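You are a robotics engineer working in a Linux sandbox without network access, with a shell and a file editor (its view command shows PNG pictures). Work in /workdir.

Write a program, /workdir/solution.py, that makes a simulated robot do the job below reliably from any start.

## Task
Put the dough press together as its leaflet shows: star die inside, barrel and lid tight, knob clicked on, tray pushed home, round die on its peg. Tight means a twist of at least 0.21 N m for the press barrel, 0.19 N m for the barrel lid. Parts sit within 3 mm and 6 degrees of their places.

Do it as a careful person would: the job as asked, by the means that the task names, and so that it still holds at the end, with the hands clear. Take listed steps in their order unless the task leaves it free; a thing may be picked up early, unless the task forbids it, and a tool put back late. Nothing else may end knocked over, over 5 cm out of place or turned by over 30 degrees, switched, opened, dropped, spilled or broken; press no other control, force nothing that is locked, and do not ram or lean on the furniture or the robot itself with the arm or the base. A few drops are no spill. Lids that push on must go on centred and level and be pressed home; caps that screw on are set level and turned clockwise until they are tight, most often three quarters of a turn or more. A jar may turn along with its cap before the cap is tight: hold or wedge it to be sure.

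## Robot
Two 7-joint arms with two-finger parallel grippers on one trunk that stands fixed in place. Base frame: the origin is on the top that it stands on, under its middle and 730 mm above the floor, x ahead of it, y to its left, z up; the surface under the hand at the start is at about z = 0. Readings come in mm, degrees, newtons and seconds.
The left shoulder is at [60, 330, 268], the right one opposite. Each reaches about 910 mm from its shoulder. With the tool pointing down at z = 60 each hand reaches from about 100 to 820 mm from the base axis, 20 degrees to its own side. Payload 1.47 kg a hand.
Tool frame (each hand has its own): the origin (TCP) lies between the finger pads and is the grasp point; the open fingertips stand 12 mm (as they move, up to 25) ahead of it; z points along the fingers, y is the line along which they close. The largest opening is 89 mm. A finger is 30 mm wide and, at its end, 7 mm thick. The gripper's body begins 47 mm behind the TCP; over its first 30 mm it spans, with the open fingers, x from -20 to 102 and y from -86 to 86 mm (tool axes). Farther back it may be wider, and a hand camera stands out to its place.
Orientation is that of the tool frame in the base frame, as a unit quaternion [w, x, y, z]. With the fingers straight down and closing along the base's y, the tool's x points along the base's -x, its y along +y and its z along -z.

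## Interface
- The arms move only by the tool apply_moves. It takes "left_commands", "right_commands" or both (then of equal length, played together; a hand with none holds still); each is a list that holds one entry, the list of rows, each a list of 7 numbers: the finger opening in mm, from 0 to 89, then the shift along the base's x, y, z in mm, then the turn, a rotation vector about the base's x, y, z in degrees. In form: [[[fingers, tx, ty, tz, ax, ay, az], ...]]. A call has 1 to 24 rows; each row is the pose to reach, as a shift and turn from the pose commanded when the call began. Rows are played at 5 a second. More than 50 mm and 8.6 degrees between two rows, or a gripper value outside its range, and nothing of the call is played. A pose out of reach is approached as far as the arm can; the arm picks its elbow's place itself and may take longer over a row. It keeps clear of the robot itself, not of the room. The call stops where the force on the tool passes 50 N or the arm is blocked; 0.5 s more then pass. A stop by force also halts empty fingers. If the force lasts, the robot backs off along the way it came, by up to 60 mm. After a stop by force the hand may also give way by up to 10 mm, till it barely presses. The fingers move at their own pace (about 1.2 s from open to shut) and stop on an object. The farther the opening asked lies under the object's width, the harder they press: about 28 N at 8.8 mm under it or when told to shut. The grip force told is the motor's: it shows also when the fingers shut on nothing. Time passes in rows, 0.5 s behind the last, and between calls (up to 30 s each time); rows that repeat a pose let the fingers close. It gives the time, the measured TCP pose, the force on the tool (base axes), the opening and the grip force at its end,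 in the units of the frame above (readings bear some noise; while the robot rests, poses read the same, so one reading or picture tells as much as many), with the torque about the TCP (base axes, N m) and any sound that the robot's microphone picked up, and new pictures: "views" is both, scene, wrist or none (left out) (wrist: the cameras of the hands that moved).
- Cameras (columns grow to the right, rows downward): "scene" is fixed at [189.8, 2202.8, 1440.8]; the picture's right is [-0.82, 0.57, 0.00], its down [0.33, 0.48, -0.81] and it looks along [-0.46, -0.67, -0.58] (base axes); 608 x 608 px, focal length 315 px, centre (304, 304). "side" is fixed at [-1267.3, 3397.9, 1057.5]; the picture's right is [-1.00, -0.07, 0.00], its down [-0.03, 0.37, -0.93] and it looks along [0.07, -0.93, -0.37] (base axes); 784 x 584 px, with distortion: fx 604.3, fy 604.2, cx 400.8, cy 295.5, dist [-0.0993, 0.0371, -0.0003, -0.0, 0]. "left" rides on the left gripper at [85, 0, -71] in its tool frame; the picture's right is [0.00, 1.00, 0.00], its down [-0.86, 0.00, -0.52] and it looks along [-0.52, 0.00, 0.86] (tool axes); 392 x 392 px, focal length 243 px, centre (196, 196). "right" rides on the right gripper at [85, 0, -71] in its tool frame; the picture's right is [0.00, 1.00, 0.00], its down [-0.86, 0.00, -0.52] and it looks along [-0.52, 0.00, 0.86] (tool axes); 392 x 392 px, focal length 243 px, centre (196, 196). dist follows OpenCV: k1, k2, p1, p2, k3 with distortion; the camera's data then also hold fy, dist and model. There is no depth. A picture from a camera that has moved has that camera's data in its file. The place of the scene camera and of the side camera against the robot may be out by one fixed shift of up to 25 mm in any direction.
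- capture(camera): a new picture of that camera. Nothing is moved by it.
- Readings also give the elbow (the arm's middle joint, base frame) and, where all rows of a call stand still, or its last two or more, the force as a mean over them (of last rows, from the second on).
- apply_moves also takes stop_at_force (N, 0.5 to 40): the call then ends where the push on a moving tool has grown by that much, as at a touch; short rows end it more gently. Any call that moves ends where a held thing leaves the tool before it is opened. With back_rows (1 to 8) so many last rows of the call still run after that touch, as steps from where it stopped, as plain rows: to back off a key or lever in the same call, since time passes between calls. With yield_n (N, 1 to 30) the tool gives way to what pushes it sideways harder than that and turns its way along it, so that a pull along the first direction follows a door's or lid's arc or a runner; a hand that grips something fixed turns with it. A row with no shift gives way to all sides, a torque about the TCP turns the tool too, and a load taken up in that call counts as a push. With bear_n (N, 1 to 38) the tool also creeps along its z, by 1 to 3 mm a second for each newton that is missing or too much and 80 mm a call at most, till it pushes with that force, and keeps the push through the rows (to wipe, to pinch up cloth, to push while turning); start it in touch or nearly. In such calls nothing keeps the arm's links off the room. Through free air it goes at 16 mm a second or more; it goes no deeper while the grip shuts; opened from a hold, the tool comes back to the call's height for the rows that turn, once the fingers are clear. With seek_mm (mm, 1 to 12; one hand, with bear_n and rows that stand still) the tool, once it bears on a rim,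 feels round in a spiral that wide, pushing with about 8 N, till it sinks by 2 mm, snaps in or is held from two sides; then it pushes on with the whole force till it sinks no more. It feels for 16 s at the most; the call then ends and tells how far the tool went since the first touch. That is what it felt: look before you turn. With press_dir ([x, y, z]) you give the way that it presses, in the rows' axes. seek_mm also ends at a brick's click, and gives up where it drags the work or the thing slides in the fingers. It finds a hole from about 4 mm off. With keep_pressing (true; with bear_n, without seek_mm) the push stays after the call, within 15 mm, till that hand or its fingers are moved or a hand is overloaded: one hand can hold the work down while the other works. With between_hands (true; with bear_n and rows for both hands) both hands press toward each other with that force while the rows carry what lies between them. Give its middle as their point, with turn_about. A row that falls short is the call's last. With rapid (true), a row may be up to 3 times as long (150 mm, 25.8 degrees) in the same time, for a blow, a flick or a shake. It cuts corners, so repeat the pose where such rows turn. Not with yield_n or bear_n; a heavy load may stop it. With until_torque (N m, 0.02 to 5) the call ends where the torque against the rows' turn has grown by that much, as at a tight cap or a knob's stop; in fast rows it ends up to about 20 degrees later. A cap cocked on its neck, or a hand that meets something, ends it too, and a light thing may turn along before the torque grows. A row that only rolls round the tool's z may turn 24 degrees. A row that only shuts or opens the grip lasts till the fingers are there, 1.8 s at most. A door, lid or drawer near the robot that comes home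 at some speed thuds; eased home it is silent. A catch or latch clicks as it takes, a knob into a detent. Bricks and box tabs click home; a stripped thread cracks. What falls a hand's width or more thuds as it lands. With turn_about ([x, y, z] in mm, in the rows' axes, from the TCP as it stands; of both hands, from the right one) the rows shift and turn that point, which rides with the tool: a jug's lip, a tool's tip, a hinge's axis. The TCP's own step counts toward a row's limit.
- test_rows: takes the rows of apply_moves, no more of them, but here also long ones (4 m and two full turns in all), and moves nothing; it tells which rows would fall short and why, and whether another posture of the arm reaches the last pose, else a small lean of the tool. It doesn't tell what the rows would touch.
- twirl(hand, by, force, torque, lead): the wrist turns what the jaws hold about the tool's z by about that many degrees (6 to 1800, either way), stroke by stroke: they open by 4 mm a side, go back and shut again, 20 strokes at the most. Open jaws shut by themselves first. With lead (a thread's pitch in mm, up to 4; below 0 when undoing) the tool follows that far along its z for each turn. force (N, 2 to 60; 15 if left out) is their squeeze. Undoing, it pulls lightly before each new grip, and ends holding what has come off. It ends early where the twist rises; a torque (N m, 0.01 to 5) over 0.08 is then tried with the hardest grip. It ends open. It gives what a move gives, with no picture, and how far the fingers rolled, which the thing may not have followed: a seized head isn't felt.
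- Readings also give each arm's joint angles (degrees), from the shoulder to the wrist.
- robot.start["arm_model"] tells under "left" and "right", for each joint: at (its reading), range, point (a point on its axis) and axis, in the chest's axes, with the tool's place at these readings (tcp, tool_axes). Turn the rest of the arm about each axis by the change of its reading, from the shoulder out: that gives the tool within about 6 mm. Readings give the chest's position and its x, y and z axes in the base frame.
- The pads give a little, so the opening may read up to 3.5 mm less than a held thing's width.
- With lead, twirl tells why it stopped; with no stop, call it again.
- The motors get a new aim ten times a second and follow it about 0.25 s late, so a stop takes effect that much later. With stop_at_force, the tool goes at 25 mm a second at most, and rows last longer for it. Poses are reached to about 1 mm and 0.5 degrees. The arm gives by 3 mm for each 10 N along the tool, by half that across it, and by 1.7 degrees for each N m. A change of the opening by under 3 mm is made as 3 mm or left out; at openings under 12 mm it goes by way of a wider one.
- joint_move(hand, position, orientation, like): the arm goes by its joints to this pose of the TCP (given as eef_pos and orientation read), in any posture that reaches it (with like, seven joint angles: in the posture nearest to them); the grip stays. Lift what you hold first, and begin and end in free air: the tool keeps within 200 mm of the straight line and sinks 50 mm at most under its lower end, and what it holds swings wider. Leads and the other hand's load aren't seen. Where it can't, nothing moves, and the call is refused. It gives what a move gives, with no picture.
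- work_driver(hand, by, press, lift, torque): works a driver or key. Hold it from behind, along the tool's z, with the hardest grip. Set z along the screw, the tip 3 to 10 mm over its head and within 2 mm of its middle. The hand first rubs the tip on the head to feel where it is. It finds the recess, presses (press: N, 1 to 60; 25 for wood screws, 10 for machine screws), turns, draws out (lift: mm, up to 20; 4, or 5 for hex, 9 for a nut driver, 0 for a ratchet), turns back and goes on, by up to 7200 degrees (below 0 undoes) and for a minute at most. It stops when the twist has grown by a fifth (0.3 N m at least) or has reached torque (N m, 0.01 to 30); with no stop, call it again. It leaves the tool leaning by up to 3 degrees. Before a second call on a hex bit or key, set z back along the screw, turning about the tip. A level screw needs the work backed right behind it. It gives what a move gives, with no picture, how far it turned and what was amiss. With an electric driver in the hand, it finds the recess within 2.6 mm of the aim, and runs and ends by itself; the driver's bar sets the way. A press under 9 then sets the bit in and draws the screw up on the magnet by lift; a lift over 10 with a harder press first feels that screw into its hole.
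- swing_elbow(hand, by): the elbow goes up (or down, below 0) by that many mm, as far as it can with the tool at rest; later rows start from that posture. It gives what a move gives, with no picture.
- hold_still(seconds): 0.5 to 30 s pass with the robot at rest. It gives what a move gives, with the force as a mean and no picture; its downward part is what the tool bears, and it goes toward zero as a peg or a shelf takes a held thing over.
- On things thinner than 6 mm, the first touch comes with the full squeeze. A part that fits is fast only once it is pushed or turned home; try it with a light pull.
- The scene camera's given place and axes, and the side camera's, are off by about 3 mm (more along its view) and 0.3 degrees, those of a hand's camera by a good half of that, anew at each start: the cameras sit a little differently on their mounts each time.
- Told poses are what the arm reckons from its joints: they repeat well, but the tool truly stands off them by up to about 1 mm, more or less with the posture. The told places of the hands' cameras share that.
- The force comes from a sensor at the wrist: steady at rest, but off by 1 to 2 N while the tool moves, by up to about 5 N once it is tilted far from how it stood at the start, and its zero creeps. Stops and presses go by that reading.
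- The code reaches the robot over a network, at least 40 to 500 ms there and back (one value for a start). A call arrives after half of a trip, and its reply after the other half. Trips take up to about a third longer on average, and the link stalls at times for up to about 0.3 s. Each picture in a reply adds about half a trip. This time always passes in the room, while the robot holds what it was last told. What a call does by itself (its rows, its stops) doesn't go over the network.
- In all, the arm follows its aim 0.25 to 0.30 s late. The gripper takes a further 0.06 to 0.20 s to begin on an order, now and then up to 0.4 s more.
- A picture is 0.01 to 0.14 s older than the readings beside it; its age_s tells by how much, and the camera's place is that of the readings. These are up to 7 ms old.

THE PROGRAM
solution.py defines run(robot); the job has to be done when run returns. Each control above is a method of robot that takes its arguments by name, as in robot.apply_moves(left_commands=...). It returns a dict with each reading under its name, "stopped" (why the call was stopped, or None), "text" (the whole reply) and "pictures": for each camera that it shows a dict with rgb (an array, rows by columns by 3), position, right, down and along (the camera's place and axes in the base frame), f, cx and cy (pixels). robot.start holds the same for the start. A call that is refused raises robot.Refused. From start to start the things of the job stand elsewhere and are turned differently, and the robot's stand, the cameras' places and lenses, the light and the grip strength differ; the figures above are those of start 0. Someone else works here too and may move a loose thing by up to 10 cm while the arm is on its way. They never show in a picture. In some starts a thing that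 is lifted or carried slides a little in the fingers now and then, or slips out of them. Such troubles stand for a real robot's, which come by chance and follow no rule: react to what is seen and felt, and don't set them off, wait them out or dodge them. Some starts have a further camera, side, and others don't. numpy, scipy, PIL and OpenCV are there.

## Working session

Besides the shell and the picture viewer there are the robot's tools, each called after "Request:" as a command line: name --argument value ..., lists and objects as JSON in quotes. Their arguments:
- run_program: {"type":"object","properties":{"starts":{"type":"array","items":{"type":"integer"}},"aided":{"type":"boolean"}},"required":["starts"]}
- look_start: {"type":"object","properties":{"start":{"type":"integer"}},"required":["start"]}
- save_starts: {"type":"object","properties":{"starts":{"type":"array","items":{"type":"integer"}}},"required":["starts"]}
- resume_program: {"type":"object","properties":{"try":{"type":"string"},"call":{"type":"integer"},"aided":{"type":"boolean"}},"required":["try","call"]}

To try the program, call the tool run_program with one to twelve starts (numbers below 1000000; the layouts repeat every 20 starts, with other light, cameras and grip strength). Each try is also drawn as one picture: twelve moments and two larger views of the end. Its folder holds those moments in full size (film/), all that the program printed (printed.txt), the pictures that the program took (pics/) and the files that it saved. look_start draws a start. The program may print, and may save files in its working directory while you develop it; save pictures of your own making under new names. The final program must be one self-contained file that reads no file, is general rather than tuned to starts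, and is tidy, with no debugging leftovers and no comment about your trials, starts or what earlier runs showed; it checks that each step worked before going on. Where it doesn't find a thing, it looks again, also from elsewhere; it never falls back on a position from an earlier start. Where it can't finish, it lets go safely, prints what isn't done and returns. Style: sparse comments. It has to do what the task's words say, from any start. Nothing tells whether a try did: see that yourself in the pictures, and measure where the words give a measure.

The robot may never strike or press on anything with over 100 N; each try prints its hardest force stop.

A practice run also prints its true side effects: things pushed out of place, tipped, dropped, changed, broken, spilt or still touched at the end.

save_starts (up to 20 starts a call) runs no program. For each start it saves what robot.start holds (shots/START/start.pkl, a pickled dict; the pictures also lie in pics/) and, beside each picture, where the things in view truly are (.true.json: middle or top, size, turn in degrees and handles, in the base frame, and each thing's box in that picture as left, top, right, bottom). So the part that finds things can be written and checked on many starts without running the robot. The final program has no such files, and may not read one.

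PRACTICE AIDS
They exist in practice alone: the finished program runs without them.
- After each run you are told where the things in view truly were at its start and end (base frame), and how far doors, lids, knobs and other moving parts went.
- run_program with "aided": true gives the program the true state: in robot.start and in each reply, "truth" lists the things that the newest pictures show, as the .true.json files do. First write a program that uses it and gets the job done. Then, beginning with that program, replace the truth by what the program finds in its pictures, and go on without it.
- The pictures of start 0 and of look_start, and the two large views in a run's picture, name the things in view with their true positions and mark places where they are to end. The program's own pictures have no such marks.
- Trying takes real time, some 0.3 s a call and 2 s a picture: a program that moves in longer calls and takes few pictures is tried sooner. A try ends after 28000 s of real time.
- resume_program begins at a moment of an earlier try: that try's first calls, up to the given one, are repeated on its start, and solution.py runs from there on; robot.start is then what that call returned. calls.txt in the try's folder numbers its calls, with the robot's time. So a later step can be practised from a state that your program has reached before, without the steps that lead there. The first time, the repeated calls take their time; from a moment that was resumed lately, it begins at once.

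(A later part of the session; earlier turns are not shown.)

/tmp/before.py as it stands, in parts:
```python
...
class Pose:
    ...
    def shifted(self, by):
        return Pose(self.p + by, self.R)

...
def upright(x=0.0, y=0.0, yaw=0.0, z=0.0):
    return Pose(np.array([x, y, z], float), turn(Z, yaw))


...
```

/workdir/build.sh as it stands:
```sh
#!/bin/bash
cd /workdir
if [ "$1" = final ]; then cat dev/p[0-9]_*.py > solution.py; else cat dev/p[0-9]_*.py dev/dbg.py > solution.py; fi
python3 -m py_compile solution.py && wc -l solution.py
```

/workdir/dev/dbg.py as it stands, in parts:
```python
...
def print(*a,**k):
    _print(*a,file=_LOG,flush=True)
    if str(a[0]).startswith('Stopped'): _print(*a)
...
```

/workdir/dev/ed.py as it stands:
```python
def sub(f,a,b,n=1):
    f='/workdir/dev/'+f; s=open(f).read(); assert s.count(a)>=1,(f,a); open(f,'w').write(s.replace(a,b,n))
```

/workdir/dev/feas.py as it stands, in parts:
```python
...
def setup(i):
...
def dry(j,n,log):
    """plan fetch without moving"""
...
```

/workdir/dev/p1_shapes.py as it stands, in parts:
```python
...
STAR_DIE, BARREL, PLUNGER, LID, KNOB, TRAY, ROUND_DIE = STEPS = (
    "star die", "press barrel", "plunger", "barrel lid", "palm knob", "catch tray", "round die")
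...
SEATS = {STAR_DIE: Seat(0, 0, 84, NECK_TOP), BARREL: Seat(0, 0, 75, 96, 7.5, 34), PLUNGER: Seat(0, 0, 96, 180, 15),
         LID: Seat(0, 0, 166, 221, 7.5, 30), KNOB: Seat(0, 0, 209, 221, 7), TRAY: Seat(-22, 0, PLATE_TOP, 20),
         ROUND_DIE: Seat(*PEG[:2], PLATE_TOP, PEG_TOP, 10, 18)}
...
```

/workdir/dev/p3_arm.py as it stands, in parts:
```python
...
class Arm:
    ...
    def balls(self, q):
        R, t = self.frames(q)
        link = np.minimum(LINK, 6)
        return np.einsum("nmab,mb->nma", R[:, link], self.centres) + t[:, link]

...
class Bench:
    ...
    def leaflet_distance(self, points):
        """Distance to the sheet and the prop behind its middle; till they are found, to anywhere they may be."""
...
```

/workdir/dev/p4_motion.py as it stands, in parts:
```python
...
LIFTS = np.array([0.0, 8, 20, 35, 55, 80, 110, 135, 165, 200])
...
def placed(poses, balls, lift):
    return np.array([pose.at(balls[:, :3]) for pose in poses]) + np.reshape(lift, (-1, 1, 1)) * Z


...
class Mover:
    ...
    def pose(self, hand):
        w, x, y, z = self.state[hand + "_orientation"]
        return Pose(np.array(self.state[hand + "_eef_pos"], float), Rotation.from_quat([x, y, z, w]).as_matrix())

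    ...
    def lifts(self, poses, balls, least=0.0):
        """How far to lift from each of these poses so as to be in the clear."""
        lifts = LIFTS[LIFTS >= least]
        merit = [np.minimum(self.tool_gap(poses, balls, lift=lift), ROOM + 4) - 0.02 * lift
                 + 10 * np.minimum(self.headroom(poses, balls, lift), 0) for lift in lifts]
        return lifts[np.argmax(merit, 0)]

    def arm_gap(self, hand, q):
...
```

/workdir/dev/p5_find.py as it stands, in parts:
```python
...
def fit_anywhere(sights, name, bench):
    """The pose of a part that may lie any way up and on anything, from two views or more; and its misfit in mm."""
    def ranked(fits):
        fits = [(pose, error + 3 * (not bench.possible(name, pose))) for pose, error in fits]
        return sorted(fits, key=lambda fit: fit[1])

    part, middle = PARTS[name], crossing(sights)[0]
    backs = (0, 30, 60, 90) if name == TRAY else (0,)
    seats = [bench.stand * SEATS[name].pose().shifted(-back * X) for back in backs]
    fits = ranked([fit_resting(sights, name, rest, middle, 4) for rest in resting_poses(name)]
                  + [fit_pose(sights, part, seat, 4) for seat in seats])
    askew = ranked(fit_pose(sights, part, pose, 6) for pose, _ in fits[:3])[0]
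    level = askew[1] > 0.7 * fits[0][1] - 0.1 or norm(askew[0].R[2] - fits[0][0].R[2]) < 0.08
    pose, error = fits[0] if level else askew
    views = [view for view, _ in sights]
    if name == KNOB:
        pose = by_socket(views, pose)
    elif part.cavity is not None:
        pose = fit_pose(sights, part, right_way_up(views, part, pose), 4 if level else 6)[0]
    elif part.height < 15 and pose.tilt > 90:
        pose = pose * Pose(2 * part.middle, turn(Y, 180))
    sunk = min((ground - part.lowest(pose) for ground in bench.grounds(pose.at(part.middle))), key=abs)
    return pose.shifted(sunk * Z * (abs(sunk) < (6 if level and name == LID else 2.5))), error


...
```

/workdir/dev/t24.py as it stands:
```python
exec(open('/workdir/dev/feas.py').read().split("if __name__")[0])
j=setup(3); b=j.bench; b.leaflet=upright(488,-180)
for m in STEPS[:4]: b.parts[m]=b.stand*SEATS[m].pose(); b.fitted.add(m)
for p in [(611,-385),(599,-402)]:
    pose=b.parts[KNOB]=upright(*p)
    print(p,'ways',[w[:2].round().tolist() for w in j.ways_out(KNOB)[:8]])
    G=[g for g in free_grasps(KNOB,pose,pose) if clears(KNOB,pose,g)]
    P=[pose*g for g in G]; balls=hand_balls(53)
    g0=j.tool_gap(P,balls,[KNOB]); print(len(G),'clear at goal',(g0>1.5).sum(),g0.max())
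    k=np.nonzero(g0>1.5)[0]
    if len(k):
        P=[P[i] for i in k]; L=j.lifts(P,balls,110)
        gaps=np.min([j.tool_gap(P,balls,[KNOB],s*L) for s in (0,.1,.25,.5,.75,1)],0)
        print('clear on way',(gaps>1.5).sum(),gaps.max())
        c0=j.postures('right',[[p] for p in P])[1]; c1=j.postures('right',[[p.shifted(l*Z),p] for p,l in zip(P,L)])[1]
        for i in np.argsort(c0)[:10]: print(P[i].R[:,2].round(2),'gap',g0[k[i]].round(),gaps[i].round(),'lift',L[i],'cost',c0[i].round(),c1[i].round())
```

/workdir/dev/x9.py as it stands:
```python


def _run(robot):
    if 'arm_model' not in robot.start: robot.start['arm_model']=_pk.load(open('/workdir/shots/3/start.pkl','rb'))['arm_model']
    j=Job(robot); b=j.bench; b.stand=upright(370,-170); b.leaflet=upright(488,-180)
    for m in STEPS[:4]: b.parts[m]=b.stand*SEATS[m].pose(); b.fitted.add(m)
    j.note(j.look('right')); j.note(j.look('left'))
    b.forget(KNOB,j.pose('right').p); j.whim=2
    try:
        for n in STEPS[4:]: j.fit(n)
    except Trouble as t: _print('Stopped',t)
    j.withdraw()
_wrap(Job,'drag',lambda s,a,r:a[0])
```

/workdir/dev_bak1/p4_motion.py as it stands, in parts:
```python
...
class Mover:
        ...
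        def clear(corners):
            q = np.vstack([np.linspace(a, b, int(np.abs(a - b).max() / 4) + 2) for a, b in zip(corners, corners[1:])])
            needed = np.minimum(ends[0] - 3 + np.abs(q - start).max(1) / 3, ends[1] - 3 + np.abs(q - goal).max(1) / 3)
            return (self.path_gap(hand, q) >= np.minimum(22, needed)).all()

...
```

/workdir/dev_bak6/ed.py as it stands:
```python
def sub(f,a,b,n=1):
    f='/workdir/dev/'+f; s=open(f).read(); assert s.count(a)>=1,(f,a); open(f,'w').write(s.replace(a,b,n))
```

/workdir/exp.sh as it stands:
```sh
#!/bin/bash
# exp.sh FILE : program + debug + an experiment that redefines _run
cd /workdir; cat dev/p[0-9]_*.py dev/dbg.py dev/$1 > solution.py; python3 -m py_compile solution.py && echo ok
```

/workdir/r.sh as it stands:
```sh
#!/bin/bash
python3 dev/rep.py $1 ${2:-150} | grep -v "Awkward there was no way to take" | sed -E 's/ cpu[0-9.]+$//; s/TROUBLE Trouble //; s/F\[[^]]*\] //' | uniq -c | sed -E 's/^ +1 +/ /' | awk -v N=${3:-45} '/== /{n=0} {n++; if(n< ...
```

```bash
cd /workdir/dev; cat > t.py <<'EOF'
from ed import sub
sub('p4_motion.py','''        """How far to lift from each of these poses so as to be in the clear."""
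''','''        """How far to lift from each of these poses so as to be in the clear, or as near to it as the leaflet lets."""
''')
sub('p4_motion.py','''        return lifts[np.argmax(merit, 0)]
''','''        roof = np.array([self.bench.leaflet_distance(placed(poses, balls, lift)) - balls[:, 3] for lift in LIFTS])
        free = np.logical_and.accumulate(roof.min(2) > np.minimum(roof[0].min(1) - 1, 8))
        return np.clip(LIFTS[free.sum(0) - 1], min(least, 55), lifts[np.argmax(merit, 0)])
''')
EOF
PYTHONPATH=. python3 t.py; cat >> t24.py <<'EOF'
    log=[]; print(dry(j,KNOB,log),log)
    j=setup(3); b=j.bench; b.leaflet=upright(488,-180)
    for m in STEPS[:4]: b.parts[m]=b.stand*SEATS[m].pose(); b.fitted.add(m)
EOF
OMP_NUM_THREADS=1 python3 t24.py
```

```text
(611, -385) ways [[0.0, -120.0], [-31.0, -116.0], [-60.0, -104.0], [31.0, -116.0], [-85.0, -85.0], [-104.0, -60.0], [-12.0, 43.0], [60.0, -104.0]]
540 clear at goal 30 34.55795916408232
clear on way 10 15.986188436814231
[-0.07  0.7  -0.71] gap 17.0 -1.0 lift 55.0 cost 1.0 1.0
[-0.07  0.7  -0.71] gap 18.0 4.0 lift 55.0 cost 1.0 1.0
[ 0.07  0.7  -0.71] gap 12.0 -2.0 lift 55.0 cost 1.0 1.0
[ 0.07  0.7  -0.71] gap 11.0 -4.0 lift 55.0 cost 1.0 1.0
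[ 0.09  0.82 -0.56] gap 21.0 5.0 lift 55.0 cost 1.0 1.0
[ 0.09  0.82 -0.56] gap 17.0 1.0 lift 55.0 cost 1.0 1.0
[-0.09  0.82 -0.56] gap 30.0 11.0 lift 55.0 cost 1.0 1.0
[-0.09  0.82 -0.56] gap 35.0 12.0 lift 55.0 cost 1.0 1.0
[ 0.26  0.79 -0.56] gap 7.0 -6.0 lift 55.0 cost 1.0 1.0
[ 0.26  0.79 -0.56] gap 4.0 -6.0 lift 55.0 cost 1.0 1.0
True ['r45:18+1', 'down1', 'r0:0+1']
(599, -402) ways [[0.0, -120.0], [-31.0, -116.0], [-60.0, -104.0], [31.0, -116.0], [-85.0, -85.0], [-104.0, -60.0], [60.0, -104.0], [-116.0, -31.0]]
540 clear at goal 34 36.75846793161543
clear on way 22 12.75714058180445
[-0.07  0.7  -0.71] gap 25.0 4.0 lift 55.0 cost 1.0 1.0
[-0.07  0.7  -0.71] gap 22.0 4.0 lift 55.0 cost 1.0 1.0
[ 0.07  0.7  -0.71] gap 21.0 2.0 lift 55.0 cost 1.0 1.0
[ 0.07  0.7  -0.71] gap 19.0 1.0 lift 55.0 cost 1.0 1.0
[-0.09  0.82 -0.56] gap 32.0 8.0 lift 55.0 cost 1.0 1.0
[-0.09  0.82 -0.56] gap 33.0 6.0 lift 55.0 cost 1.0 1.0
[ 0.22  0.67 -0.71] gap 10.0 -3.0 lift 55.0 cost 1.0 1.0
[ 0.22  0.67 -0.71] gap 6.0 -3.0 lift 55.0 cost 1.0 1.0
[ 0.09  0.82 -0.56] gap 28.0 3.0 lift 55.0 cost 1.0 1.0
[ 0.09  0.82 -0.56] gap 25.0 3.0 lift 55.0 cost 1.0 1.0
True ['r45:14+1', 'down1', 'r0:0+1']
```

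```bash
cd /workdir; ./exp.sh x9.py
```

```text
ok
```

Request:
resume_program --try "036_start1003" --call 326 --aided true

```text
start 1003: the program ran to its end; ended at 1801 s after 708 calls; force stops 0; side effects: none; picture: runs/038_start1003/film.png
truly, at the start (base frame, mm): star die middle [320.0, 165.0, 6.0], turned 169.0 degrees; plunger middle [396.0, 80.0, 63.0], turned -175.0 degrees; catch tray middle [178.0, -199.0, 13.0], turned -34.0 degrees; round die middle [324.0, -15.0, 6.0], turned 162.0 degrees; press barrel middle [210.0, -549.0, 27.0], turned 18.0 degrees; barrel lid middle [415.0, -31.0, 10.0], turned -5.0 degrees; palm knob middle [260.0, -377.0, 15.0], turned -123.0 degrees; dough press leaflet middle [586.0, -180.0, 133.0], turned -92.0 degrees; caddy handle middle [460.0, 330.0, 67.0], turned -90.0 degrees
truly, at the end (base frame, mm): catch tray middle [348.0, -171.0, 25.0], turned 90.0 degrees; round die middle [340.0, -274.0, 18.0], turned 120.0 degrees; press barrel middle [370.0, -170.0, 127.0], turned -135.0 degrees; barrel lid middle [370.0, -170.0, 176.0], turned -57.0 degrees; palm knob middle [370.0, -170.0, 224.0], turned 117.0 degrees
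```

```bash
cd /workdir; grep -nE "TROUBLE|EXAMINE|CHOOSE|DRAG|FEEL|MEET" runs/038_start1003/log.txt | cut -c1-200 | head -90
```

```text
20:EXAMINE palm knob [ 611.2 -385.9   15. ] tilt 0 truth ([611.0, -385.0, 18.0], 0) cpu1.2
21:TROUBLE Awkward there was no way to take the palm knob
22:CHOOSE palm knob [ 611.2 -385.9   15. ] tilt 0 truth ([611.0, -385.0, 18.0], 0) right n540 cpu1.1
59:EXAMINE palm knob [ 403.5 -521.    10.1] tilt 0 truth ([403.0, -521.0, 15.0], 0) cpu1.0
60:TROUBLE Awkward the palm knob does not stand on its foot
61:CHOOSE palm knob [ 403.5 -521.    10.1] tilt 0 truth ([403.0, -521.0, 15.0], 0) right n540 cpu3.7
90:EXAMINE palm knob [ 401.4 -519.6   10. ] tilt 0 truth ([401.0, -520.0, 15.0], 0) cpu1.2
91:TROUBLE Awkward the palm knob does not stand on its foot
92:CHOOSE palm knob [ 401.4 -519.6   10. ] tilt 0 truth ([401.0, -520.0, 15.0], 0) right n540 cpu4.3
121:EXAMINE palm knob [ 401.8 -519.8    8.4] tilt 0 truth ([401.0, -520.0, 15.0], 0) cpu1.4
122:TROUBLE Awkward the palm knob does not stand on its foot
123:CHOOSE palm knob [ 401.8 -519.8    8.4] tilt 0 truth ([401.0, -520.0, 15.0], 0) right n540 cpu3.3
151:EXAMINE palm knob [ 402.  -520.2    8.6] tilt 0 truth ([401.0, -520.0, 15.0], 0) cpu1.1
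152:TROUBLE Awkward the palm knob does not stand on its foot
153:CHOOSE palm knob [ 402.  -520.2    8.6] tilt 0 truth ([401.0, -520.0, 15.0], 0) right n540 cpu2.7
168:TROUBLE Trouble the palm knob slipped out of the fingers
179:EXAMINE palm knob [ 402.9 -515.3   10.2] tilt 0 truth ([403.0, -516.0, 15.0], 0) cpu1.1
180:TROUBLE Awkward the palm knob does not stand on its foot
181:CHOOSE palm knob [ 402.9 -515.3   10.2] tilt 0 truth ([403.0, -516.0, 15.0], 0) right n540 cpu4.0
210:EXAMINE palm knob [ 401.2 -519.9   10. ] tilt 0 truth ([401.0, -520.0, 15.0], 0) cpu1.1
211:TROUBLE Awkward the palm knob does not stand on its foot
212:CHOOSE palm knob [ 401.2 -519.9   10. ] tilt 0 truth ([401.0, -520.0, 15.0], 0) right n540 cpu3.7
228:TROUBLE Trouble the palm knob slipped out of the fingers
239:EXAMINE palm knob [ 433.3 -475.2   10.3] tilt 0 truth ([433.0, -475.0, 15.0], 0) cpu1.2
240:TROUBLE Awkward the palm knob does not stand on its foot
241:CHOOSE palm knob [ 433.3 -475.2   10.3] tilt 0 truth ([433.0, -475.0, 15.0], 0) right n540 cpu3.2
269:EXAMINE palm knob [ 400.3 -519.5   10.1] tilt 0 truth ([400.0, -520.0, 15.0], 0) cpu0.9
270:TROUBLE Awkward the palm knob does not stand on its foot
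271:CHOOSE palm knob [ 400.3 -519.5   10.1] tilt 0 truth ([400.0, -520.0, 15.0], 0) right n540 cpu3.4
300:EXAMINE palm knob [ 401.2 -519.4    9.8] tilt 0 truth ([401.0, -520.0, 15.0], 0) cpu1.0
301:TROUBLE Awkward the palm knob does not stand on its foot
302:CHOOSE palm knob [ 401.2 -519.4    9.8] tilt 0 truth ([401.0, -520.0, 15.0], 0) right n540 cpu3.3
333:EXAMINE palm knob [ 442.3 -481.4   10.2] tilt 0 truth ([442.0, -482.0, 15.0], 0) cpu1.0
334:TROUBLE Awkward the palm knob does not stand on its foot
335:CHOOSE palm knob [ 442.3 -481.4   10.2] tilt 0 truth ([442.0, -482.0, 15.0], 0) right n540 cpu3.6
364:EXAMINE palm knob [ 400.7 -520.3    8.5] tilt 0 truth ([400.0, -520.0, 15.0], 0) cpu1.1
365:TROUBLE Awkward the palm knob does not stand on its foot
366:CHOOSE palm knob [ 400.7 -520.3    8.5] tilt 0 truth ([400.0, -520.0, 15.0], 0) right n540 cpu2.6
394:EXAMINE palm knob [ 440.1 -479.4    8.3] tilt 0 truth ([440.0, -480.0, 15.0], 0) cpu1.1
395:TROUBLE Awkward the palm knob does not stand on its foot
396:CHOOSE palm knob [ 440.1 -479.4    8.3] tilt 0 truth ([440.0, -480.0, 15.0], 0) right n540 cpu2.7
426:EXAMINE palm knob [ 401.3 -519.    10.2] tilt 0 truth ([401.0, -519.0, 15.0], 0) cpu1.1
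427:TROUBLE Awkward the palm knob does not stand on its foot
428:CHOOSE palm knob [ 401.3 -519.    10.2] tilt 0 truth ([401.0, -519.0, 15.0], 0) right n540 cpu4.0
457:EXAMINE palm knob [ 401.  -519.9    9.9] tilt 0 truth ([401.0, -520.0, 15.0], 0) cpu1.0
458:TROUBLE Awkward the palm knob does not stand on its foot
459:CHOOSE palm knob [ 401.  -519.9    9.9] tilt 0 truth ([401.0, -520.0, 15.0], 0) right n540 cpu3.6
473:TROUBLE Trouble the palm knob slipped out of the fingers
483:EXAMINE palm knob [ 465.  -518.3    9.8] tilt 180 truth ([465.0, -519.0, 10.0], 180) cpu1.4
484:TROUBLE Awkward the palm knob does not stand on its foot
485:CHOOSE palm knob [ 465.  -518.3    9.8] tilt 180 truth ([465.0, -519.0, 10.0], 180) right n300 cpu1.5
498:MEETING [330.   85.1 250. ] cpu3.5
509:TROUBLE Trouble the palm knob slipped out of the fingers
523:EXAMINE palm knob [343.7  47.8  12. ] tilt 0 truth ([343.0, 48.0, 15.0], 0) cpu0.9
524:CHOOSE palm knob [343.7  47.8  12. ] tilt 0 truth ([343.0, 48.0, 15.0], 0) left n24 cpu0.2
557:FEEL 1.3 cpu0.0
564:FEEL 0.2 cpu0.0
566:CHOOSE catch tray [ 177.8 -199.    13. ] tilt 0 truth ([178.0, -199.0, 13.0], 0) left n60 cpu1.5
624:FEEL 0.6 cpu0.0
627:CHOOSE round die [322.6 -17.4   6. ] tilt 0 truth ([321.0, -20.0, 6.0], 0) left n24 cpu1.4
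668:FEEL 0.4 cpu0.0
```

```bash
cd /workdir/dev; cat > t.py <<'EOF'
from ed import sub
sub('p5_find.py','''    return pose.shifted(sunk * Z * (abs(sunk) < (6 if level and name == LID else 2.5))), error
''','''    leeway = 8 if pose.tilt < 3 and sunk > 0 else 6 if level and name == LID else 2.5
    return pose.shifted(sunk * Z * (abs(sunk) < leeway)), error
''')
EOF
PYTHONPATH=. python3 t.py; export OMP_NUM_THREADS=1; (timeout 560 python3 feas.py 0 1 2 3 4 5 6 7 8 9 > g1.txt 2>&1 &  timeout 560 python3 feas.py 10 11 12 13 14 15 16 17 18 19 > g2.txt 2>&1; wait); cat g1.txt g2.txt | cut -c1-260
```

```text
0 die l0:1+0 | barr r50:6+2 down4 r0:0+1 | plun l0:12+0 | lid l0:1+4 | knob r0:2+1 | tray l10:1+2 to-46 | die r0:6+7 9s
1 die r0:4+0 | barr r45:3+2 down3 r0:0+0 | plun l30:1+1 down2 l0:0+0 | lid r0:0+4 | knob l0:0+0 | tray l0:1+4 to-55 | die r0:2+7 25s
2 die r0:0+0 | barr l46:5+1 down3 l0:0+0 | plun l0:0+0 | lid r0:1+4 | knob l0:4+0 | tray r10:5+3 to-58 | die r0:0+7 9s
3 die r0:1+1 | barr r45:1+1 down2 r0:0+1 | plun l0:0+0 | lid l0:1+4 | knob r45:1+1 down1 r0:0+1 | tray l0:5+7 to-55 | die r0:3+9 16s
4 die r0:0+0 | barr l46:7+3 down3 r0:0+0 | plun l0:0+0 | lid l0:2+4 | knob l0:5+0 | tray r0:9+3 to-55 | die r0:5+7 8s
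5 die r0:0+0 | barr l46:8+2 down3 l0:0+0 | plun r0:0+0 | lid l0:0+4 | knob l0:0+0 | tray r10:3+3 to-58 | die l0:3+10 8s
6 die r0:1+0 | barr r45:2+2 down5 r0:4+0 | plun l0:0+0 | lid l0:2+4 | knob l0:1+0 | tray r30:3+2 to-22 | die l0:1+10 9s
7 die l0:1+0 | barr r45:3+1 down1 r0:0+0 | plun r0:0+0 | lid r0:0+4 | knob l0:1+0 | tray r10:5+3 to-58 | die l0:1+10 10s
8 die r0:1+0 | barr l46:6+2 down3 r0:0+0 | plun l45:2+2 down3 r0:0+0 | lid l0:1+4 | knob l0:4+0 | tray l10:1+5 to-58 | die l0:3+10 27s
9 die l0:0+0 | barr r45:5+2 down3 r0:1+1 | plun l0:0+0 | lid l0:5+4 | knob r45:1+1 down3 r0:1+1 | tray r10:7+22 to-78 | die l0:7+11 15s
10 die r0:1+0 | barr r15:7+2 down5 r45:3+1 down2 r0:1+0 | plun r0:0+0 | lid r0:3+4 | knob l0:4+0 | tray l10:2+23 to-78 | die l0:1+12 12s
11 die r0:0+0 | barr r30:3+1 down3 r46:2+1 down2 r0:1+0 | plun r0:1+0 | lid r0:0+4 | knob r0:0+0 | tray l20:1+2 to-25 | die r0:1+8 15s
12 die r0:6+0 | barr r50:3+1 down3 r0:0+0 | plun r0:1+0 | lid l0:2+4 | knob r15:17+1 down2 r0:1+0 | tray l30:10+4 down6 l10:2+22 to-75 | die r30:1+1 down3 r0:1+9 26s
13 die r0:1+0 | barr l45:1+2 down5 r0:1+0 | plun l0:0+0 | lid l30:4+1 down6 l0:2+4 | knob l0:1+0 | tray r0:3+3 to-55 | die r0:8+7 12s
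14 die l0:5+0 | barr r46:3+1 down2 r0:0+1 | plun l0:0+0 | lid l0:2+4 | knob r45:1+1 down1 r0:0+1 | tray l30:6+3 to-22 | die r30:2+1 down1 r0:0+7 18s
15 die l0:2+0 | barr r46:2+2 down5 r0:3+0 | plun r0:3+0 | lid l0:1+4 | knob l0:1+0 | tray r0:6+3 to-67 | die r0:5+7 8s
16 die r0:1+0 | barr r19:3+1 down3 r46:2+1 down2 r0:1+0 | plun l0:0+0 | lid r0:1+4 | knob l0:6+0 | tray l30:12+1 down3 r10:1+14 to-75 | die l0:1+12 23s
17 die l0:6+0 | barr r15:2+1 down3 r45:1+2 down3 r0:0+0 | plun l0:0+0 | lid r0:3+4 | knob l0:0+0 | tray r10:5+3 to-58 | die l0:2+10 15s
18 die r0:4+0 | barr r45:1+2 down6 r0:0+0 | plun l0:0+0 | lid l30:5+3 down7 l0:0+4 | knob r0:0+0 | tray r10:1+6 to-58 | die r0:2+7 15s
19 die r0:0+0 | barr l46:11+3 down5 r0:0+0 | plun l0:0+0 | lid l0:0+4 | knob r0:3+0 | tray r10:4+3 to-58 | die r30:4+1 down1 r0:0+7 12s
```

```bash
cd /workdir; ./build.sh
```

```text
2047 solution.py
```

Request:
run_program --starts '[130,131,132,133,134,135,136,137,138,139,143,149]' --aided true

```text
start 130: the program ran to its end; ended at 660 s after 359 calls; force stops 0; side effects: none; picture: runs/039_start130/film.png
truly, at the start (base frame, mm): star die middle [179.0, 21.0, 6.0], turned -51.0 degrees; plunger middle [335.0, 175.0, 63.0], turned 44.0 degrees; catch tray middle [366.0, 357.0, 13.0], turned -146.0 degrees; round die middle [335.0, -256.0, 6.0], turned 37.0 degrees; press barrel middle [406.0, -67.0, 27.0], turned 95.0 degrees; barrel lid middle [166.0, 111.0, 10.0], turned -141.0 degrees; palm knob middle [272.0, -331.0, 15.0], turned 86.0 degrees; dough press leaflet middle [561.0, -57.0, 133.0], turned -90.0 degrees; caddy handle middle [410.0, 480.0, 67.0], turned -90.0 degrees; dye pot middle [310.0, 470.0, 29.0], turned -90.0 degrees
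truly, at the end (base frame, mm): star die middle [320.0, -20.0, 90.0], turned -69.0 degrees; plunger middle [320.0, -20.0, 159.0], turned 55.0 degrees; catch tray middle [298.0, -21.0, 25.0], turned 90.0 degrees; round die middle [290.0, -124.0, 18.0], turned 56.0 degrees; press barrel middle [320.0, -20.0, 127.0], turned -156.0 degrees; barrel lid middle [320.0, -20.0, 176.0], turned 158.0 degrees; palm knob middle [320.0, -20.0, 224.0], turned 61.0 degrees

start 131: the program ran to its end; ended at 943 s after 463 calls; force stops 9, the hardest at 71 N; side effects: none; picture: runs/039_start131/film.png
truly, at the start (base frame, mm): star die middle [480.0, 141.0, 6.0], turned -114.0 degrees; plunger middle [454.0, -42.0, 63.0], turned -50.0 degrees; catch tray middle [385.0, 282.0, 13.0], turned -121.0 degrees; round die middle [236.0, 44.0, 6.0], turned 149.0 degrees; press barrel middle [243.0, -308.0, 27.0], turned -135.0 degrees; barrel lid middle [372.0, 170.0, 10.0], turned 115.0 degrees; palm knob middle [457.0, -258.0, 15.0], turned 112.0 degrees; dough press leaflet middle [624.0, -90.0, 133.0], turned -90.0 degrees; caddy handle middle [460.0, 430.0, 67.0], turned -90.0 degrees; dye pot middle [360.0, 420.0, 29.0], turned -90.0 degrees; pot lid middle [260.0, 420.0, 11.0], turned -90.0 degrees
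truly, at the end (base frame, mm): star die middle [370.0, -71.0, 90.0], turned -115.0 degrees; plunger middle [370.0, -71.0, 159.0], turned -33.0 degrees; catch tray middle [348.0, -71.0, 25.0], turned 90.0 degrees; round die middle [340.0, -175.0, 18.0], turned -31.0 degrees; press barrel middle [370.0, -70.0, 127.0], turned 121.0 degrees; barrel lid middle [370.0, -70.0, 176.0], turned 131.0 degrees; palm knob middle [370.0, -71.0, 224.0], turned 117.0 degrees

start 132: the program ran to its end; ended at 775 s after 421 calls; force stops 0; side effects: none; picture: runs/039_start132/film.png
truly, at the start (base frame, mm): star die middle [204.0, 182.0, 6.0], turned 35.0 degrees; plunger middle [332.0, 283.0, 63.0], turned 14.0 degrees; catch tray middle [183.0, 392.0, 13.0], turned -2.0 degrees; round die middle [225.0, -187.0, 6.0], turned -165.0 degrees; press barrel middle [206.0, -332.0, 27.0], turned -50.0 degrees; barrel lid middle [359.0, 114.0, 10.0], turned -62.0 degrees; palm knob middle [97.0, -10.0, 15.0], turned -119.0 degrees; dough press leaflet middle [524.0, 10.0, 133.0], turned -90.0 degrees; caddy handle middle [360.0, 530.0, 67.0], turned -90.0 degrees
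truly, at the end (base frame, mm): star die middle [270.0, 31.0, 90.0], turned 42.0 degrees; plunger middle [270.0, 30.0, 159.0], turned -14.0 degrees; catch tray middle [248.0, 30.0, 25.0], turned -90.0 degrees; round die middle [240.0, -74.0, 18.0], turned 144.0 degrees; press barrel middle [270.0, 30.0, 127.0], turned -146.0 degrees; barrel lid middle [270.0, 30.0, 176.0], turned -65.0 degrees; palm knob middle [270.0, 30.0, 224.0], turned 24.0 degrees

start 133: the program ran to its end; ended at 670 s after 368 calls; force stops 0; side effects: none; picture: runs/039_start133/film.png
truly, at the start (base frame, mm): star die middle [353.0, 249.0, 6.0], turned 170.0 degrees; plunger middle [428.0, -3.0, 63.0], turned 12.0 degrees; catch tray middle [115.0, 109.0, 13.0], turned 69.0 degrees; round die middle [421.0, 132.0, 6.0], turned -34.0 degrees; press barrel middle [361.0, -287.0, 27.0], turned 80.0 degrees; barrel lid middle [175.0, 231.0, 10.0], turned -35.0 degrees; palm knob middle [374.0, -103.0, 15.0], turned 178.0 degrees; dough press leaflet middle [574.0, 60.0, 133.0], turned -90.0 degrees; caddy handle middle [410.0, 580.0, 67.0], turned -90.0 degrees
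truly, at the end (base frame, mm): star die middle [320.0, 80.0, 90.0], turned 132.0 degrees; plunger middle [320.0, 80.0, 159.0], turned -14.0 degrees; catch tray middle [298.0, 80.0, 25.0], turned -90.0 degrees; round die middle [291.0, -26.0, 18.0], turned 91.0 degrees; press barrel middle [320.0, 80.0, 127.0], turned -16.0 degrees; barrel lid middle [320.0, 80.0, 176.0], turned -54.0 degrees; palm knob middle [320.0, 80.0, 224.0], turned -128.0 degrees

start 134: the program ran to its end; ended at 682 s after 370 calls; force stops 0; side effects: none; picture: runs/039_start134/film.png
truly, at the start (base frame, mm): star die middle [244.0, -221.0, 6.0], turned 48.0 degrees; plunger middle [393.0, 120.0, 63.0], turned 127.0 degrees; catch tray middle [188.0, 257.0, 13.0], turned 165.0 degrees; round die middle [169.0, -190.0, 6.0], turned 20.0 degrees; press barrel middle [377.0, -359.0, 27.0], turned 128.0 degrees; barrel lid middle [452.0, 23.0, 10.0], turned 90.0 degrees; palm knob middle [205.0, -417.0, 15.0], turned 81.0 degrees; dough press leaflet middle [626.0, -94.0, 133.0], turned -90.0 degrees
truly, at the end (base frame, mm): plunger middle [370.0, -71.0, 159.0], turned 96.0 degrees; catch tray middle [348.0, -71.0, 25.0], turned 90.0 degrees; round die middle [340.0, -174.0, 18.0], turned -126.0 degrees; press barrel middle [370.0, -70.0, 127.0], turned -30.0 degrees; barrel lid middle [370.0, -70.0, 176.0], turned 90.0 degrees; palm knob middle [370.0, -71.0, 224.0], turned 82.0 degrees

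start 135: the program ran to its end; ended at 687 s after 330 calls; force stops 0; side effects: none; picture: runs/039_start135/film.png
truly, at the start (base frame, mm): star die middle [386.0, 374.0, 6.0], turned 175.0 degrees; plunger middle [114.0, 73.0, 63.0], turned -64.0 degrees; catch tray middle [213.0, 254.0, 13.0], turned -135.0 degrees; press barrel middle [355.0, -210.0, 27.0], turned 16.0 degrees; barrel lid middle [389.0, 214.0, 10.0], turned 136.0 degrees; palm knob middle [405.0, -110.0, 15.0], turned -47.0 degrees; dough press leaflet middle [571.0, 117.0, 133.0], turned -88.0 degrees; caddy handle middle [410.0, 580.0, 67.0], turned -90.0 degrees; dye pot middle [310.0, 570.0, 29.0], turned -90.0 degrees
truly, at the end (base frame, mm): plunger middle [320.0, 80.0, 159.0], turned -66.0 degrees; catch tray middle [298.0, 80.0, 25.0], turned 90.0 degrees; round die middle [289.0, -25.0, 18.0], turned 41.0 degrees; press barrel middle [320.0, 80.0, 127.0], turned -139.0 degrees; barrel lid middle [320.0, 80.0, 176.0], turned 130.0 degrees; palm knob middle [320.0, 80.0, 224.0], turned -74.0 degrees

start 136: the program ran to its end; ended at 746 s after 406 calls; force stops 0; side effects: none; picture: runs/039_start136/film.png
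truly, at the start (base frame, mm): star die middle [359.0, 107.0, 6.0], turned -49.0 degrees; plunger middle [189.0, -27.0, 63.0], turned -113.0 degrees; catch tray middle [96.0, 174.0, 13.0], turned -38.0 degrees; round die middle [323.0, -231.0, 6.0], turned 5.0 degrees; press barrel middle [256.0, -419.0, 27.0], turned -70.0 degrees; barrel lid middle [359.0, 217.0, 10.0], turned -73.0 degrees; palm knob middle [91.0, -117.0, 15.0], turned -162.0 degrees; dough press leaflet middle [574.0, -40.0, 133.0], turned -90.0 degrees; caddy handle middle [410.0, 480.0, 67.0], turned -90.0 degrees
truly, at the end (base frame, mm): star die middle [320.0, -20.0, 90.0], turned -56.0 degrees; plunger middle [320.0, -20.0, 159.0], turned -80.0 degrees; catch tray middle [298.0, -20.0, 25.0], turned 90.0 degrees; round die middle [290.0, -124.0, 18.0], turned -120.0 degrees; press barrel middle [320.0, -20.0, 127.0], turned -165.0 degrees; barrel lid middle [320.0, -20.0, 176.0], turned -135.0 degrees; palm knob middle [320.0, -20.0, 224.0], turned -118.0 degrees

start 137: the program ran to its end; ended at 910 s after 514 calls; force stops 0; side effects: none; picture: runs/039_start137/film.png
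truly, at the start (base frame, mm): star die middle [256.0, -25.0, 6.0], turned -105.0 degrees; plunger middle [404.0, 164.0, 63.0], turned 13.0 degrees; catch tray middle [204.0, 202.0, 13.0], turned 51.0 degrees; round die middle [193.0, -113.0, 6.0], turned -29.0 degrees; press barrel middle [134.0, -1.0, 27.0], turned -146.0 degrees; barrel lid middle [319.0, 183.0, 10.0], turned -18.0 degrees; palm knob middle [301.0, -180.0, 15.0], turned 6.0 degrees; dough press leaflet middle [624.0, 10.0, 133.0], turned -90.0 degrees; caddy handle middle [460.0, 530.0, 67.0], turned -90.0 degrees
truly, at the end (base frame, mm): star die middle [370.0, 30.0, 90.0], turned -74.0 degrees; plunger middle [370.0, 30.0, 159.0], turned -26.0 degrees; catch tray middle [348.0, 31.0, 25.0], turned -90.0 degrees; round die middle [340.0, -74.0, 18.0], turned -149.0 degrees; press barrel middle [370.0, 30.0, 127.0], turned -67.0 degrees; barrel lid middle [370.0, 30.0, 176.0], turned -95.0 degrees; palm knob middle [370.0, 30.0, 224.0], turned 64.0 degrees

start 138: the program ran to its end; ended at 621 s after 339 calls; force stops 0; side effects: none; picture: runs/039_start138/film.png
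truly, at the start (base frame, mm): star die middle [213.0, 142.0, 6.0], turned -75.0 degrees; plunger middle [540.0, 352.0, 63.0], turned 108.0 degrees; catch tray middle [332.0, 216.0, 13.0], turned 15.0 degrees; round die middle [179.0, -8.0, 6.0], turned 54.0 degrees; press barrel middle [233.0, -243.0, 27.0], turned 99.0 degrees; barrel lid middle [186.0, 256.0, 10.0], turned 165.0 degrees; palm knob middle [442.0, -300.0, 15.0], turned 51.0 degrees; dough press leaflet middle [596.0, 35.0, 133.0], turned -90.0 degrees
truly, at the end (base frame, mm): star die middle [370.0, 30.0, 90.0], turned -106.0 degrees; plunger middle [370.0, 30.0, 159.0], turned 52.0 degrees; catch tray middle [348.0, 30.0, 25.0], turned 90.0 degrees; round die middle [339.0, -74.0, 18.0], turned -121.0 degrees; press barrel middle [370.0, 30.0, 127.0], turned 137.0 degrees; barrel lid middle [370.0, 30.0, 176.0], turned 59.0 degrees; palm knob middle [370.0, 30.0, 224.0], turned 97.0 degrees

start 139: the program ran to its end; ended at 660 s after 359 calls; force stops 0; side effects: none; picture: runs/039_start139/film.png
truly, at the start (base frame, mm): star die middle [231.0, 28.0, 6.0], turned -93.0 degrees; plunger middle [475.0, -40.0, 63.0], turned 179.0 degrees; catch tray middle [298.0, 234.0, 13.0], turned 29.0 degrees; press barrel middle [425.0, -199.0, 27.0], turned 40.0 degrees; barrel lid middle [482.0, 299.0, 10.0], turned 162.0 degrees; palm knob middle [365.0, -338.0, 15.0], turned 42.0 degrees; dough press leaflet middle [608.0, 29.0, 133.0], turned -91.0 degrees
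truly, at the end (base frame, mm): plunger middle [370.0, 30.0, 159.0], turned -177.0 degrees; catch tray middle [348.0, 29.0, 25.0], turned -90.0 degrees; round die middle [340.0, -74.0, 18.0], turned 142.0 degrees; press barrel middle [370.0, 30.0, 127.0], turned -90.0 degrees; barrel lid middle [370.0, 30.0, 176.0], turned 84.0 degrees; palm knob middle [370.0, 30.0, 224.0], turned 139.0 degrees

start 143: the program ran to its end; ended at 749 s after 361 calls; force stops 0; side effects: none; picture: runs/039_start143/film.png
truly, at the start (base frame, mm): star die middle [320.0, 165.0, 6.0], turned 169.0 degrees; plunger middle [396.0, 80.0, 63.0], turned -175.0 degrees; catch tray middle [178.0, -199.0, 13.0], turned -34.0 degrees; round die middle [324.0, -15.0, 6.0], turned 162.0 degrees; press barrel middle [210.0, -549.0, 27.0], turned 18.0 degrees; barrel lid middle [415.0, -31.0, 10.0], turned -5.0 degrees; palm knob middle [260.0, -377.0, 15.0], turned -123.0 degrees; dough press leaflet middle [586.0, -180.0, 133.0], turned -92.0 degrees
truly, at the end (base frame, mm): star die middle [370.0, -170.0, 90.0], turned -179.0 degrees; plunger middle [370.0, -169.0, 159.0], turned 136.0 degrees; catch tray middle [348.0, -171.0, 25.0], turned 90.0 degrees; round die middle [340.0, -274.0, 18.0], turned 110.0 degrees; press barrel middle [370.0, -170.0, 127.0], turned -146.0 degrees; barrel lid middle [370.0, -170.0, 176.0], turned 22.0 degrees; palm knob middle [370.0, -169.0, 224.0], turned 12.0 degrees

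start 149: the program ran to its end; ended at 730 s after 402 calls; force stops 0; side effects: none; picture: runs/039_start149/film.png
truly, at the start (base frame, mm): star die middle [399.0, 177.0, 6.0], turned 110.0 degrees; plunger middle [468.0, 300.0, 63.0], turned -57.0 degrees; catch tray middle [192.0, 194.0, 13.0], turned -37.0 degrees; press barrel middle [348.0, -325.0, 27.0], turned -69.0 degrees; barrel lid middle [135.0, -26.0, 10.0], turned -168.0 degrees; palm knob middle [247.0, -374.0, 15.0], turned -60.0 degrees; dough press leaflet middle [568.0, -8.0, 133.0], turned -92.0 degrees
truly, at the end (base frame, mm): star die middle [320.0, 31.0, 90.0], turned 107.0 degrees; plunger middle [320.0, 30.0, 159.0], turned -61.0 degrees; catch tray middle [298.0, 30.0, 25.0], turned -90.0 degrees; round die middle [290.0, -76.0, 18.0], turned 44.0 degrees; press barrel middle [320.0, 30.0, 127.0], turned -156.0 degrees; barrel lid middle [320.0, 30.0, 176.0], turned -169.0 degrees; palm knob middle [320.0, 30.0, 224.0], turned 47.0 degrees
```

```bash
cd /workdir; ./r.sh 039 170 30 | cut -c1-200 | head -90
```

```text
 == 039_start130
 (-0.3) (-0.7) (-0.4) (-0.4) (1.4) snap (0.2) (0.2) push -77.6 True  (0.0) t 659.8 cpu 23 calls 359
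 == 039_start131
 96 t168.9 r go<set_down<move<straighten<fetch  p[ 448.6 -440.1   77. ] tilt27.9 w45.5/25.7 !! stopped in row 2 (right hand): the force on the tool passe
 the right hand was stopped in row 2 (right hand): the force on the tool passed its limit at 63 N (the readings are from after the stop)
 101 t178.8 r go<set_down<recover<fit  p[ 443.8 -441.3   75.7] tilt26.3 w42.5/20.5 !! stopped in row 2 (right hand): the force on the tool passed its limit 
 the right hand was stopped in row 2 (right hand): the force on the tool passed its limit at 56 N (the readings are from after the stop)
 105 t186.3 r go<set_down<recover<fit  p[ 397.3 -440.9   78.8] tilt29.6 w42.5/20.4 !! stopped in row 4 (right hand): the force on the tool passed its lim
 the right hand was stopped in row 4 (right hand): the force on the tool passed its limit at 50 N (the readings are from after the stop)
 110 t195.6 r go<set_down<recover<fit  p[ 443.5 -441.6   75.4] tilt26.0 w42.5/20.5 !! stopped in row 2 (right hand): the force on the tool passed its lim
 the right hand was stopped in row 2 (right hand): the force on the tool passed its limit at 71 N (the readings are from after the stop)
 115 t205.0 r go<set_down<recover<fit  p[ 363.5 -400.    75.7] tilt26.1 w42.8/21.3 !! stopped in row 2 (right hand): the force on the tool passed its lim
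 the right hand was stopped in row 2 (right hand): the force on the tool passed its limit at 58 N (the readings are from after the stop)
 119 t212.9 r go<set_down<recover<fit  p[ 437.9 -398.5   78.9] tilt29.5 w42.5/20.6 !! stopped in row 4 (right hand): the force on the tool passed its lim
 the right hand was stopped in row 4 (right hand): the force on the tool passed its limit at 50 N (the readings are from after the stop)
 123 t221.3 r go<set_down<recover<fit  p[ 318.4 -481.1   79.4] tilt30.0 w42.5/20.0 !! stopped in row 4 (right hand): the force on the tool passed its lim
 the right hand was stopped in row 4 (right hand): the force on the tool passed its limit at 50 N (the readings are from after the stop)
 128 t231.2 r go<set_down<recover<fit  p[ 444.1 -401.9   76.1] tilt26.4 w42.8/20.4 !! stopped in row 2 (right hand): the force on the tool passed its lim
 the right hand was stopped in row 2 (right hand): the force on the tool passed its limit at 56 N (the readings are from after the stop)
 133 t241.2 r go<set_down<recover<fit  p[ 322.6 -482.    75.4] tilt25.8 w42.8/20.4 !! stopped in row 2 (right hand): the force on the tool passed its lim
 the right hand was stopped in row 2 (right hand): the force on the tool passed its limit at 64 N (the readings are from after the stop)
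 the press barrel slipped out of the fingers
 139 t254.9 r leg<follow<travel<look_at<hunt  p[ 447.2 -439.   226.9] tilt14.8 w32.8/0.0 like-err30 !! stopped (right hand): the held thing left the tool
 the right arm was stopped (right hand): the held thing left the tool
 EXAMINE press barrel [ 550.3 -363.9   26.8] tilt 95 truth ([550.0, -364.0, 27.0], 95)
 EXAMINE press barrel [ 440.5 -440.4   26.8] tilt 95 truth ([441.0, -440.0, 27.0], 95)
 EXAMINE press barrel [ 399.3 -520.    52.5] tilt 0 truth ([400.0, -520.0, 53.0], 0)
 (0.5) (-0.1) (0.1) (0.2) (0.7) snap (-0.3) (0.8) push -24.5 True  (0.3) t 942.9 cpu 46 calls 463
 == 039_start132
 held 332 shot 49 ['check_hold', 'start_tray'] catch tray [-0.6  0.1 -4.1] 0 0
 (0.3) (0.0) (0.2) (0.4) (0.8) snap (-0.1) (0.7) push -75.1 True  (0.4) t 775.1 cpu 44 calls 421
 == 039_start133
 221 t399.7 l lower<screw_on<fit {'bear_n': 8, 'seek_mm': 5} p[319.4  79.6 195.2] tilt0.3 w55.8/27.7 !! the left tool went since the first touch: [0.0, 0
 (-0.1) (0.0) (0.3) (0.4) (1.4) snap (0.2) (0.7) push -57.6 True  (0.3) t 670.2 cpu 28 calls 368
 == 039_start134
 (-0.1) (-0.4) (-0.4) (-0.1) (0.5) snap (-0.7) (0.6) push -21.2 True  (0.0) t 681.6 cpu 30 calls 370
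 == 039_start135
 held 224 shot 35 ['check_hold', 'fetch'] palm knob [-1.7  0.4 -0.4] 6 0
 held 229 shot 36 ['check_hold', 'lower'] palm knob [-1.6  0.3 -1. ] 6 0
 (0.1) (-0.1) (0.2) (0.3) (0.8) snap (-0.1) (0.1) push -66.2 True  (0.2) t 686.4 cpu 20 calls 330
 == 039_start136
 60 t88.7 r rise<pick<fetch<lower<drop_in  p[358.3 108.5 111.1] tilt0.1 w28.8/0.0 !! stopped in row 5 (right hand): the held thing left the tool
 the star die slipped out of the fingers
 EXAMINE star die [358.4 107.8   6. ] tilt 0 truth ([359.0, 107.0, 6.0], 0)
 held 171 shot 32 ['check_hold', 'fetch'] press barrel [-0.7  0.4  6.8] 1 0
 held 245 shot 42 ['check_hold', 'fetch'] barrel lid [-2.3  0.3 -3.1] 0 0
 held 348 shot 55 ['check_hold', 'fetch'] catch tray [-1.9 -0.8  2.7] 3 0
 held 351 shot 56 ['check_hold', 'start_tray'] catch tray [-1.5 -0.9  2.9] 3 0
 (0.1) (-0.1) (0.3) (0.3) (1.1) snap (-0.2) (0.1) push -75.7 True  (0.2) t 746.0 cpu 39 calls 406
 == 039_start137
 127 t196.1 r leg<follow<travel<fetch<lower  p[380.6  17.5 268.2] tilt0.2 w33.6/0.0 like-err12 !! stopped (right hand): the held thing left the tool
 the press barrel slipped out of the fingers
 EXAMINE press barrel [484.8 -46.1  36. ] tilt 83 truth ([484.0, -47.0, 36.0], 82)
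 160 t251.7 l rise<pick<move<straighten<fetch  p[482.2 -47.1 165.4] tilt11.8 w32.9/0.0 !! stopped in row 7 (left hand): the held thing left the tool
 the press barrel slipped out of the fingers
 EXAMINE press barrel [479.6 -27.   31.3] tilt 101 truth ([479.0, -28.0, 32.0], 101)
 EXAMINE press barrel [439.  280.4  26.8] tilt 95 truth ([439.0, 279.0, 27.0], 95)
 EXAMINE press barrel [401.2 321.   52.5] tilt 0 truth ([401.0, 320.0, 53.0], 0)
 held 305 shot 55 ['check_hold', 'fetch'] plunger [1.4 0.3 4.7] 2 0
 held 312 shot 56 ['check_hold', 'lower'] plunger [ 1.2 -0.3  4.1] 0 0
 (0.0) (-0.5) (-0.3) (0.2) (0.8) snap (-0.3) (0.6) push -59.6 True  (0.1) t 909.5 cpu 49 calls 514
 == 039_start138
 (0.3) (-0.4) (-0.1) (0.0) (1.1) snap (-0.3) (0.6) push -57.5 True  (0.4) t 620.9 cpu 28 calls 339
 == 039_start139
 (0.1) (-0.1) (0.2) (-0.2) (0.9) snap (-0.3) (0.3) push -54.3 True  (0.2) t 660.0 cpu 27 calls 359
 == 039_start143
 (0.8) (0.5) (0.7) (0.1) (1.7) snap (0.2) (0.5) push -54.0 True  (0.6) t 748.8 cpu 34 calls 361
 == 039_start149
 held 58 shot 12 ['check_hold', 'fetch'] star die [-3.  -0.6  0.2] 0 0
 250 t492.7 r lower<click_on<fit {'bear_n': 8, 'seek_mm': 5} p[318.2  31.5 238.3] tilt0.1 w41.6/28.3 !! the right tool went since the first touch: [-1.7, 1.
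 (-1.4) (-1.4) (-0.1) (0.1) (-0.8) snap (-1.9) (-0.1) push -75.3 True  (0.4) t 729.8 cpu 38 calls 402
```

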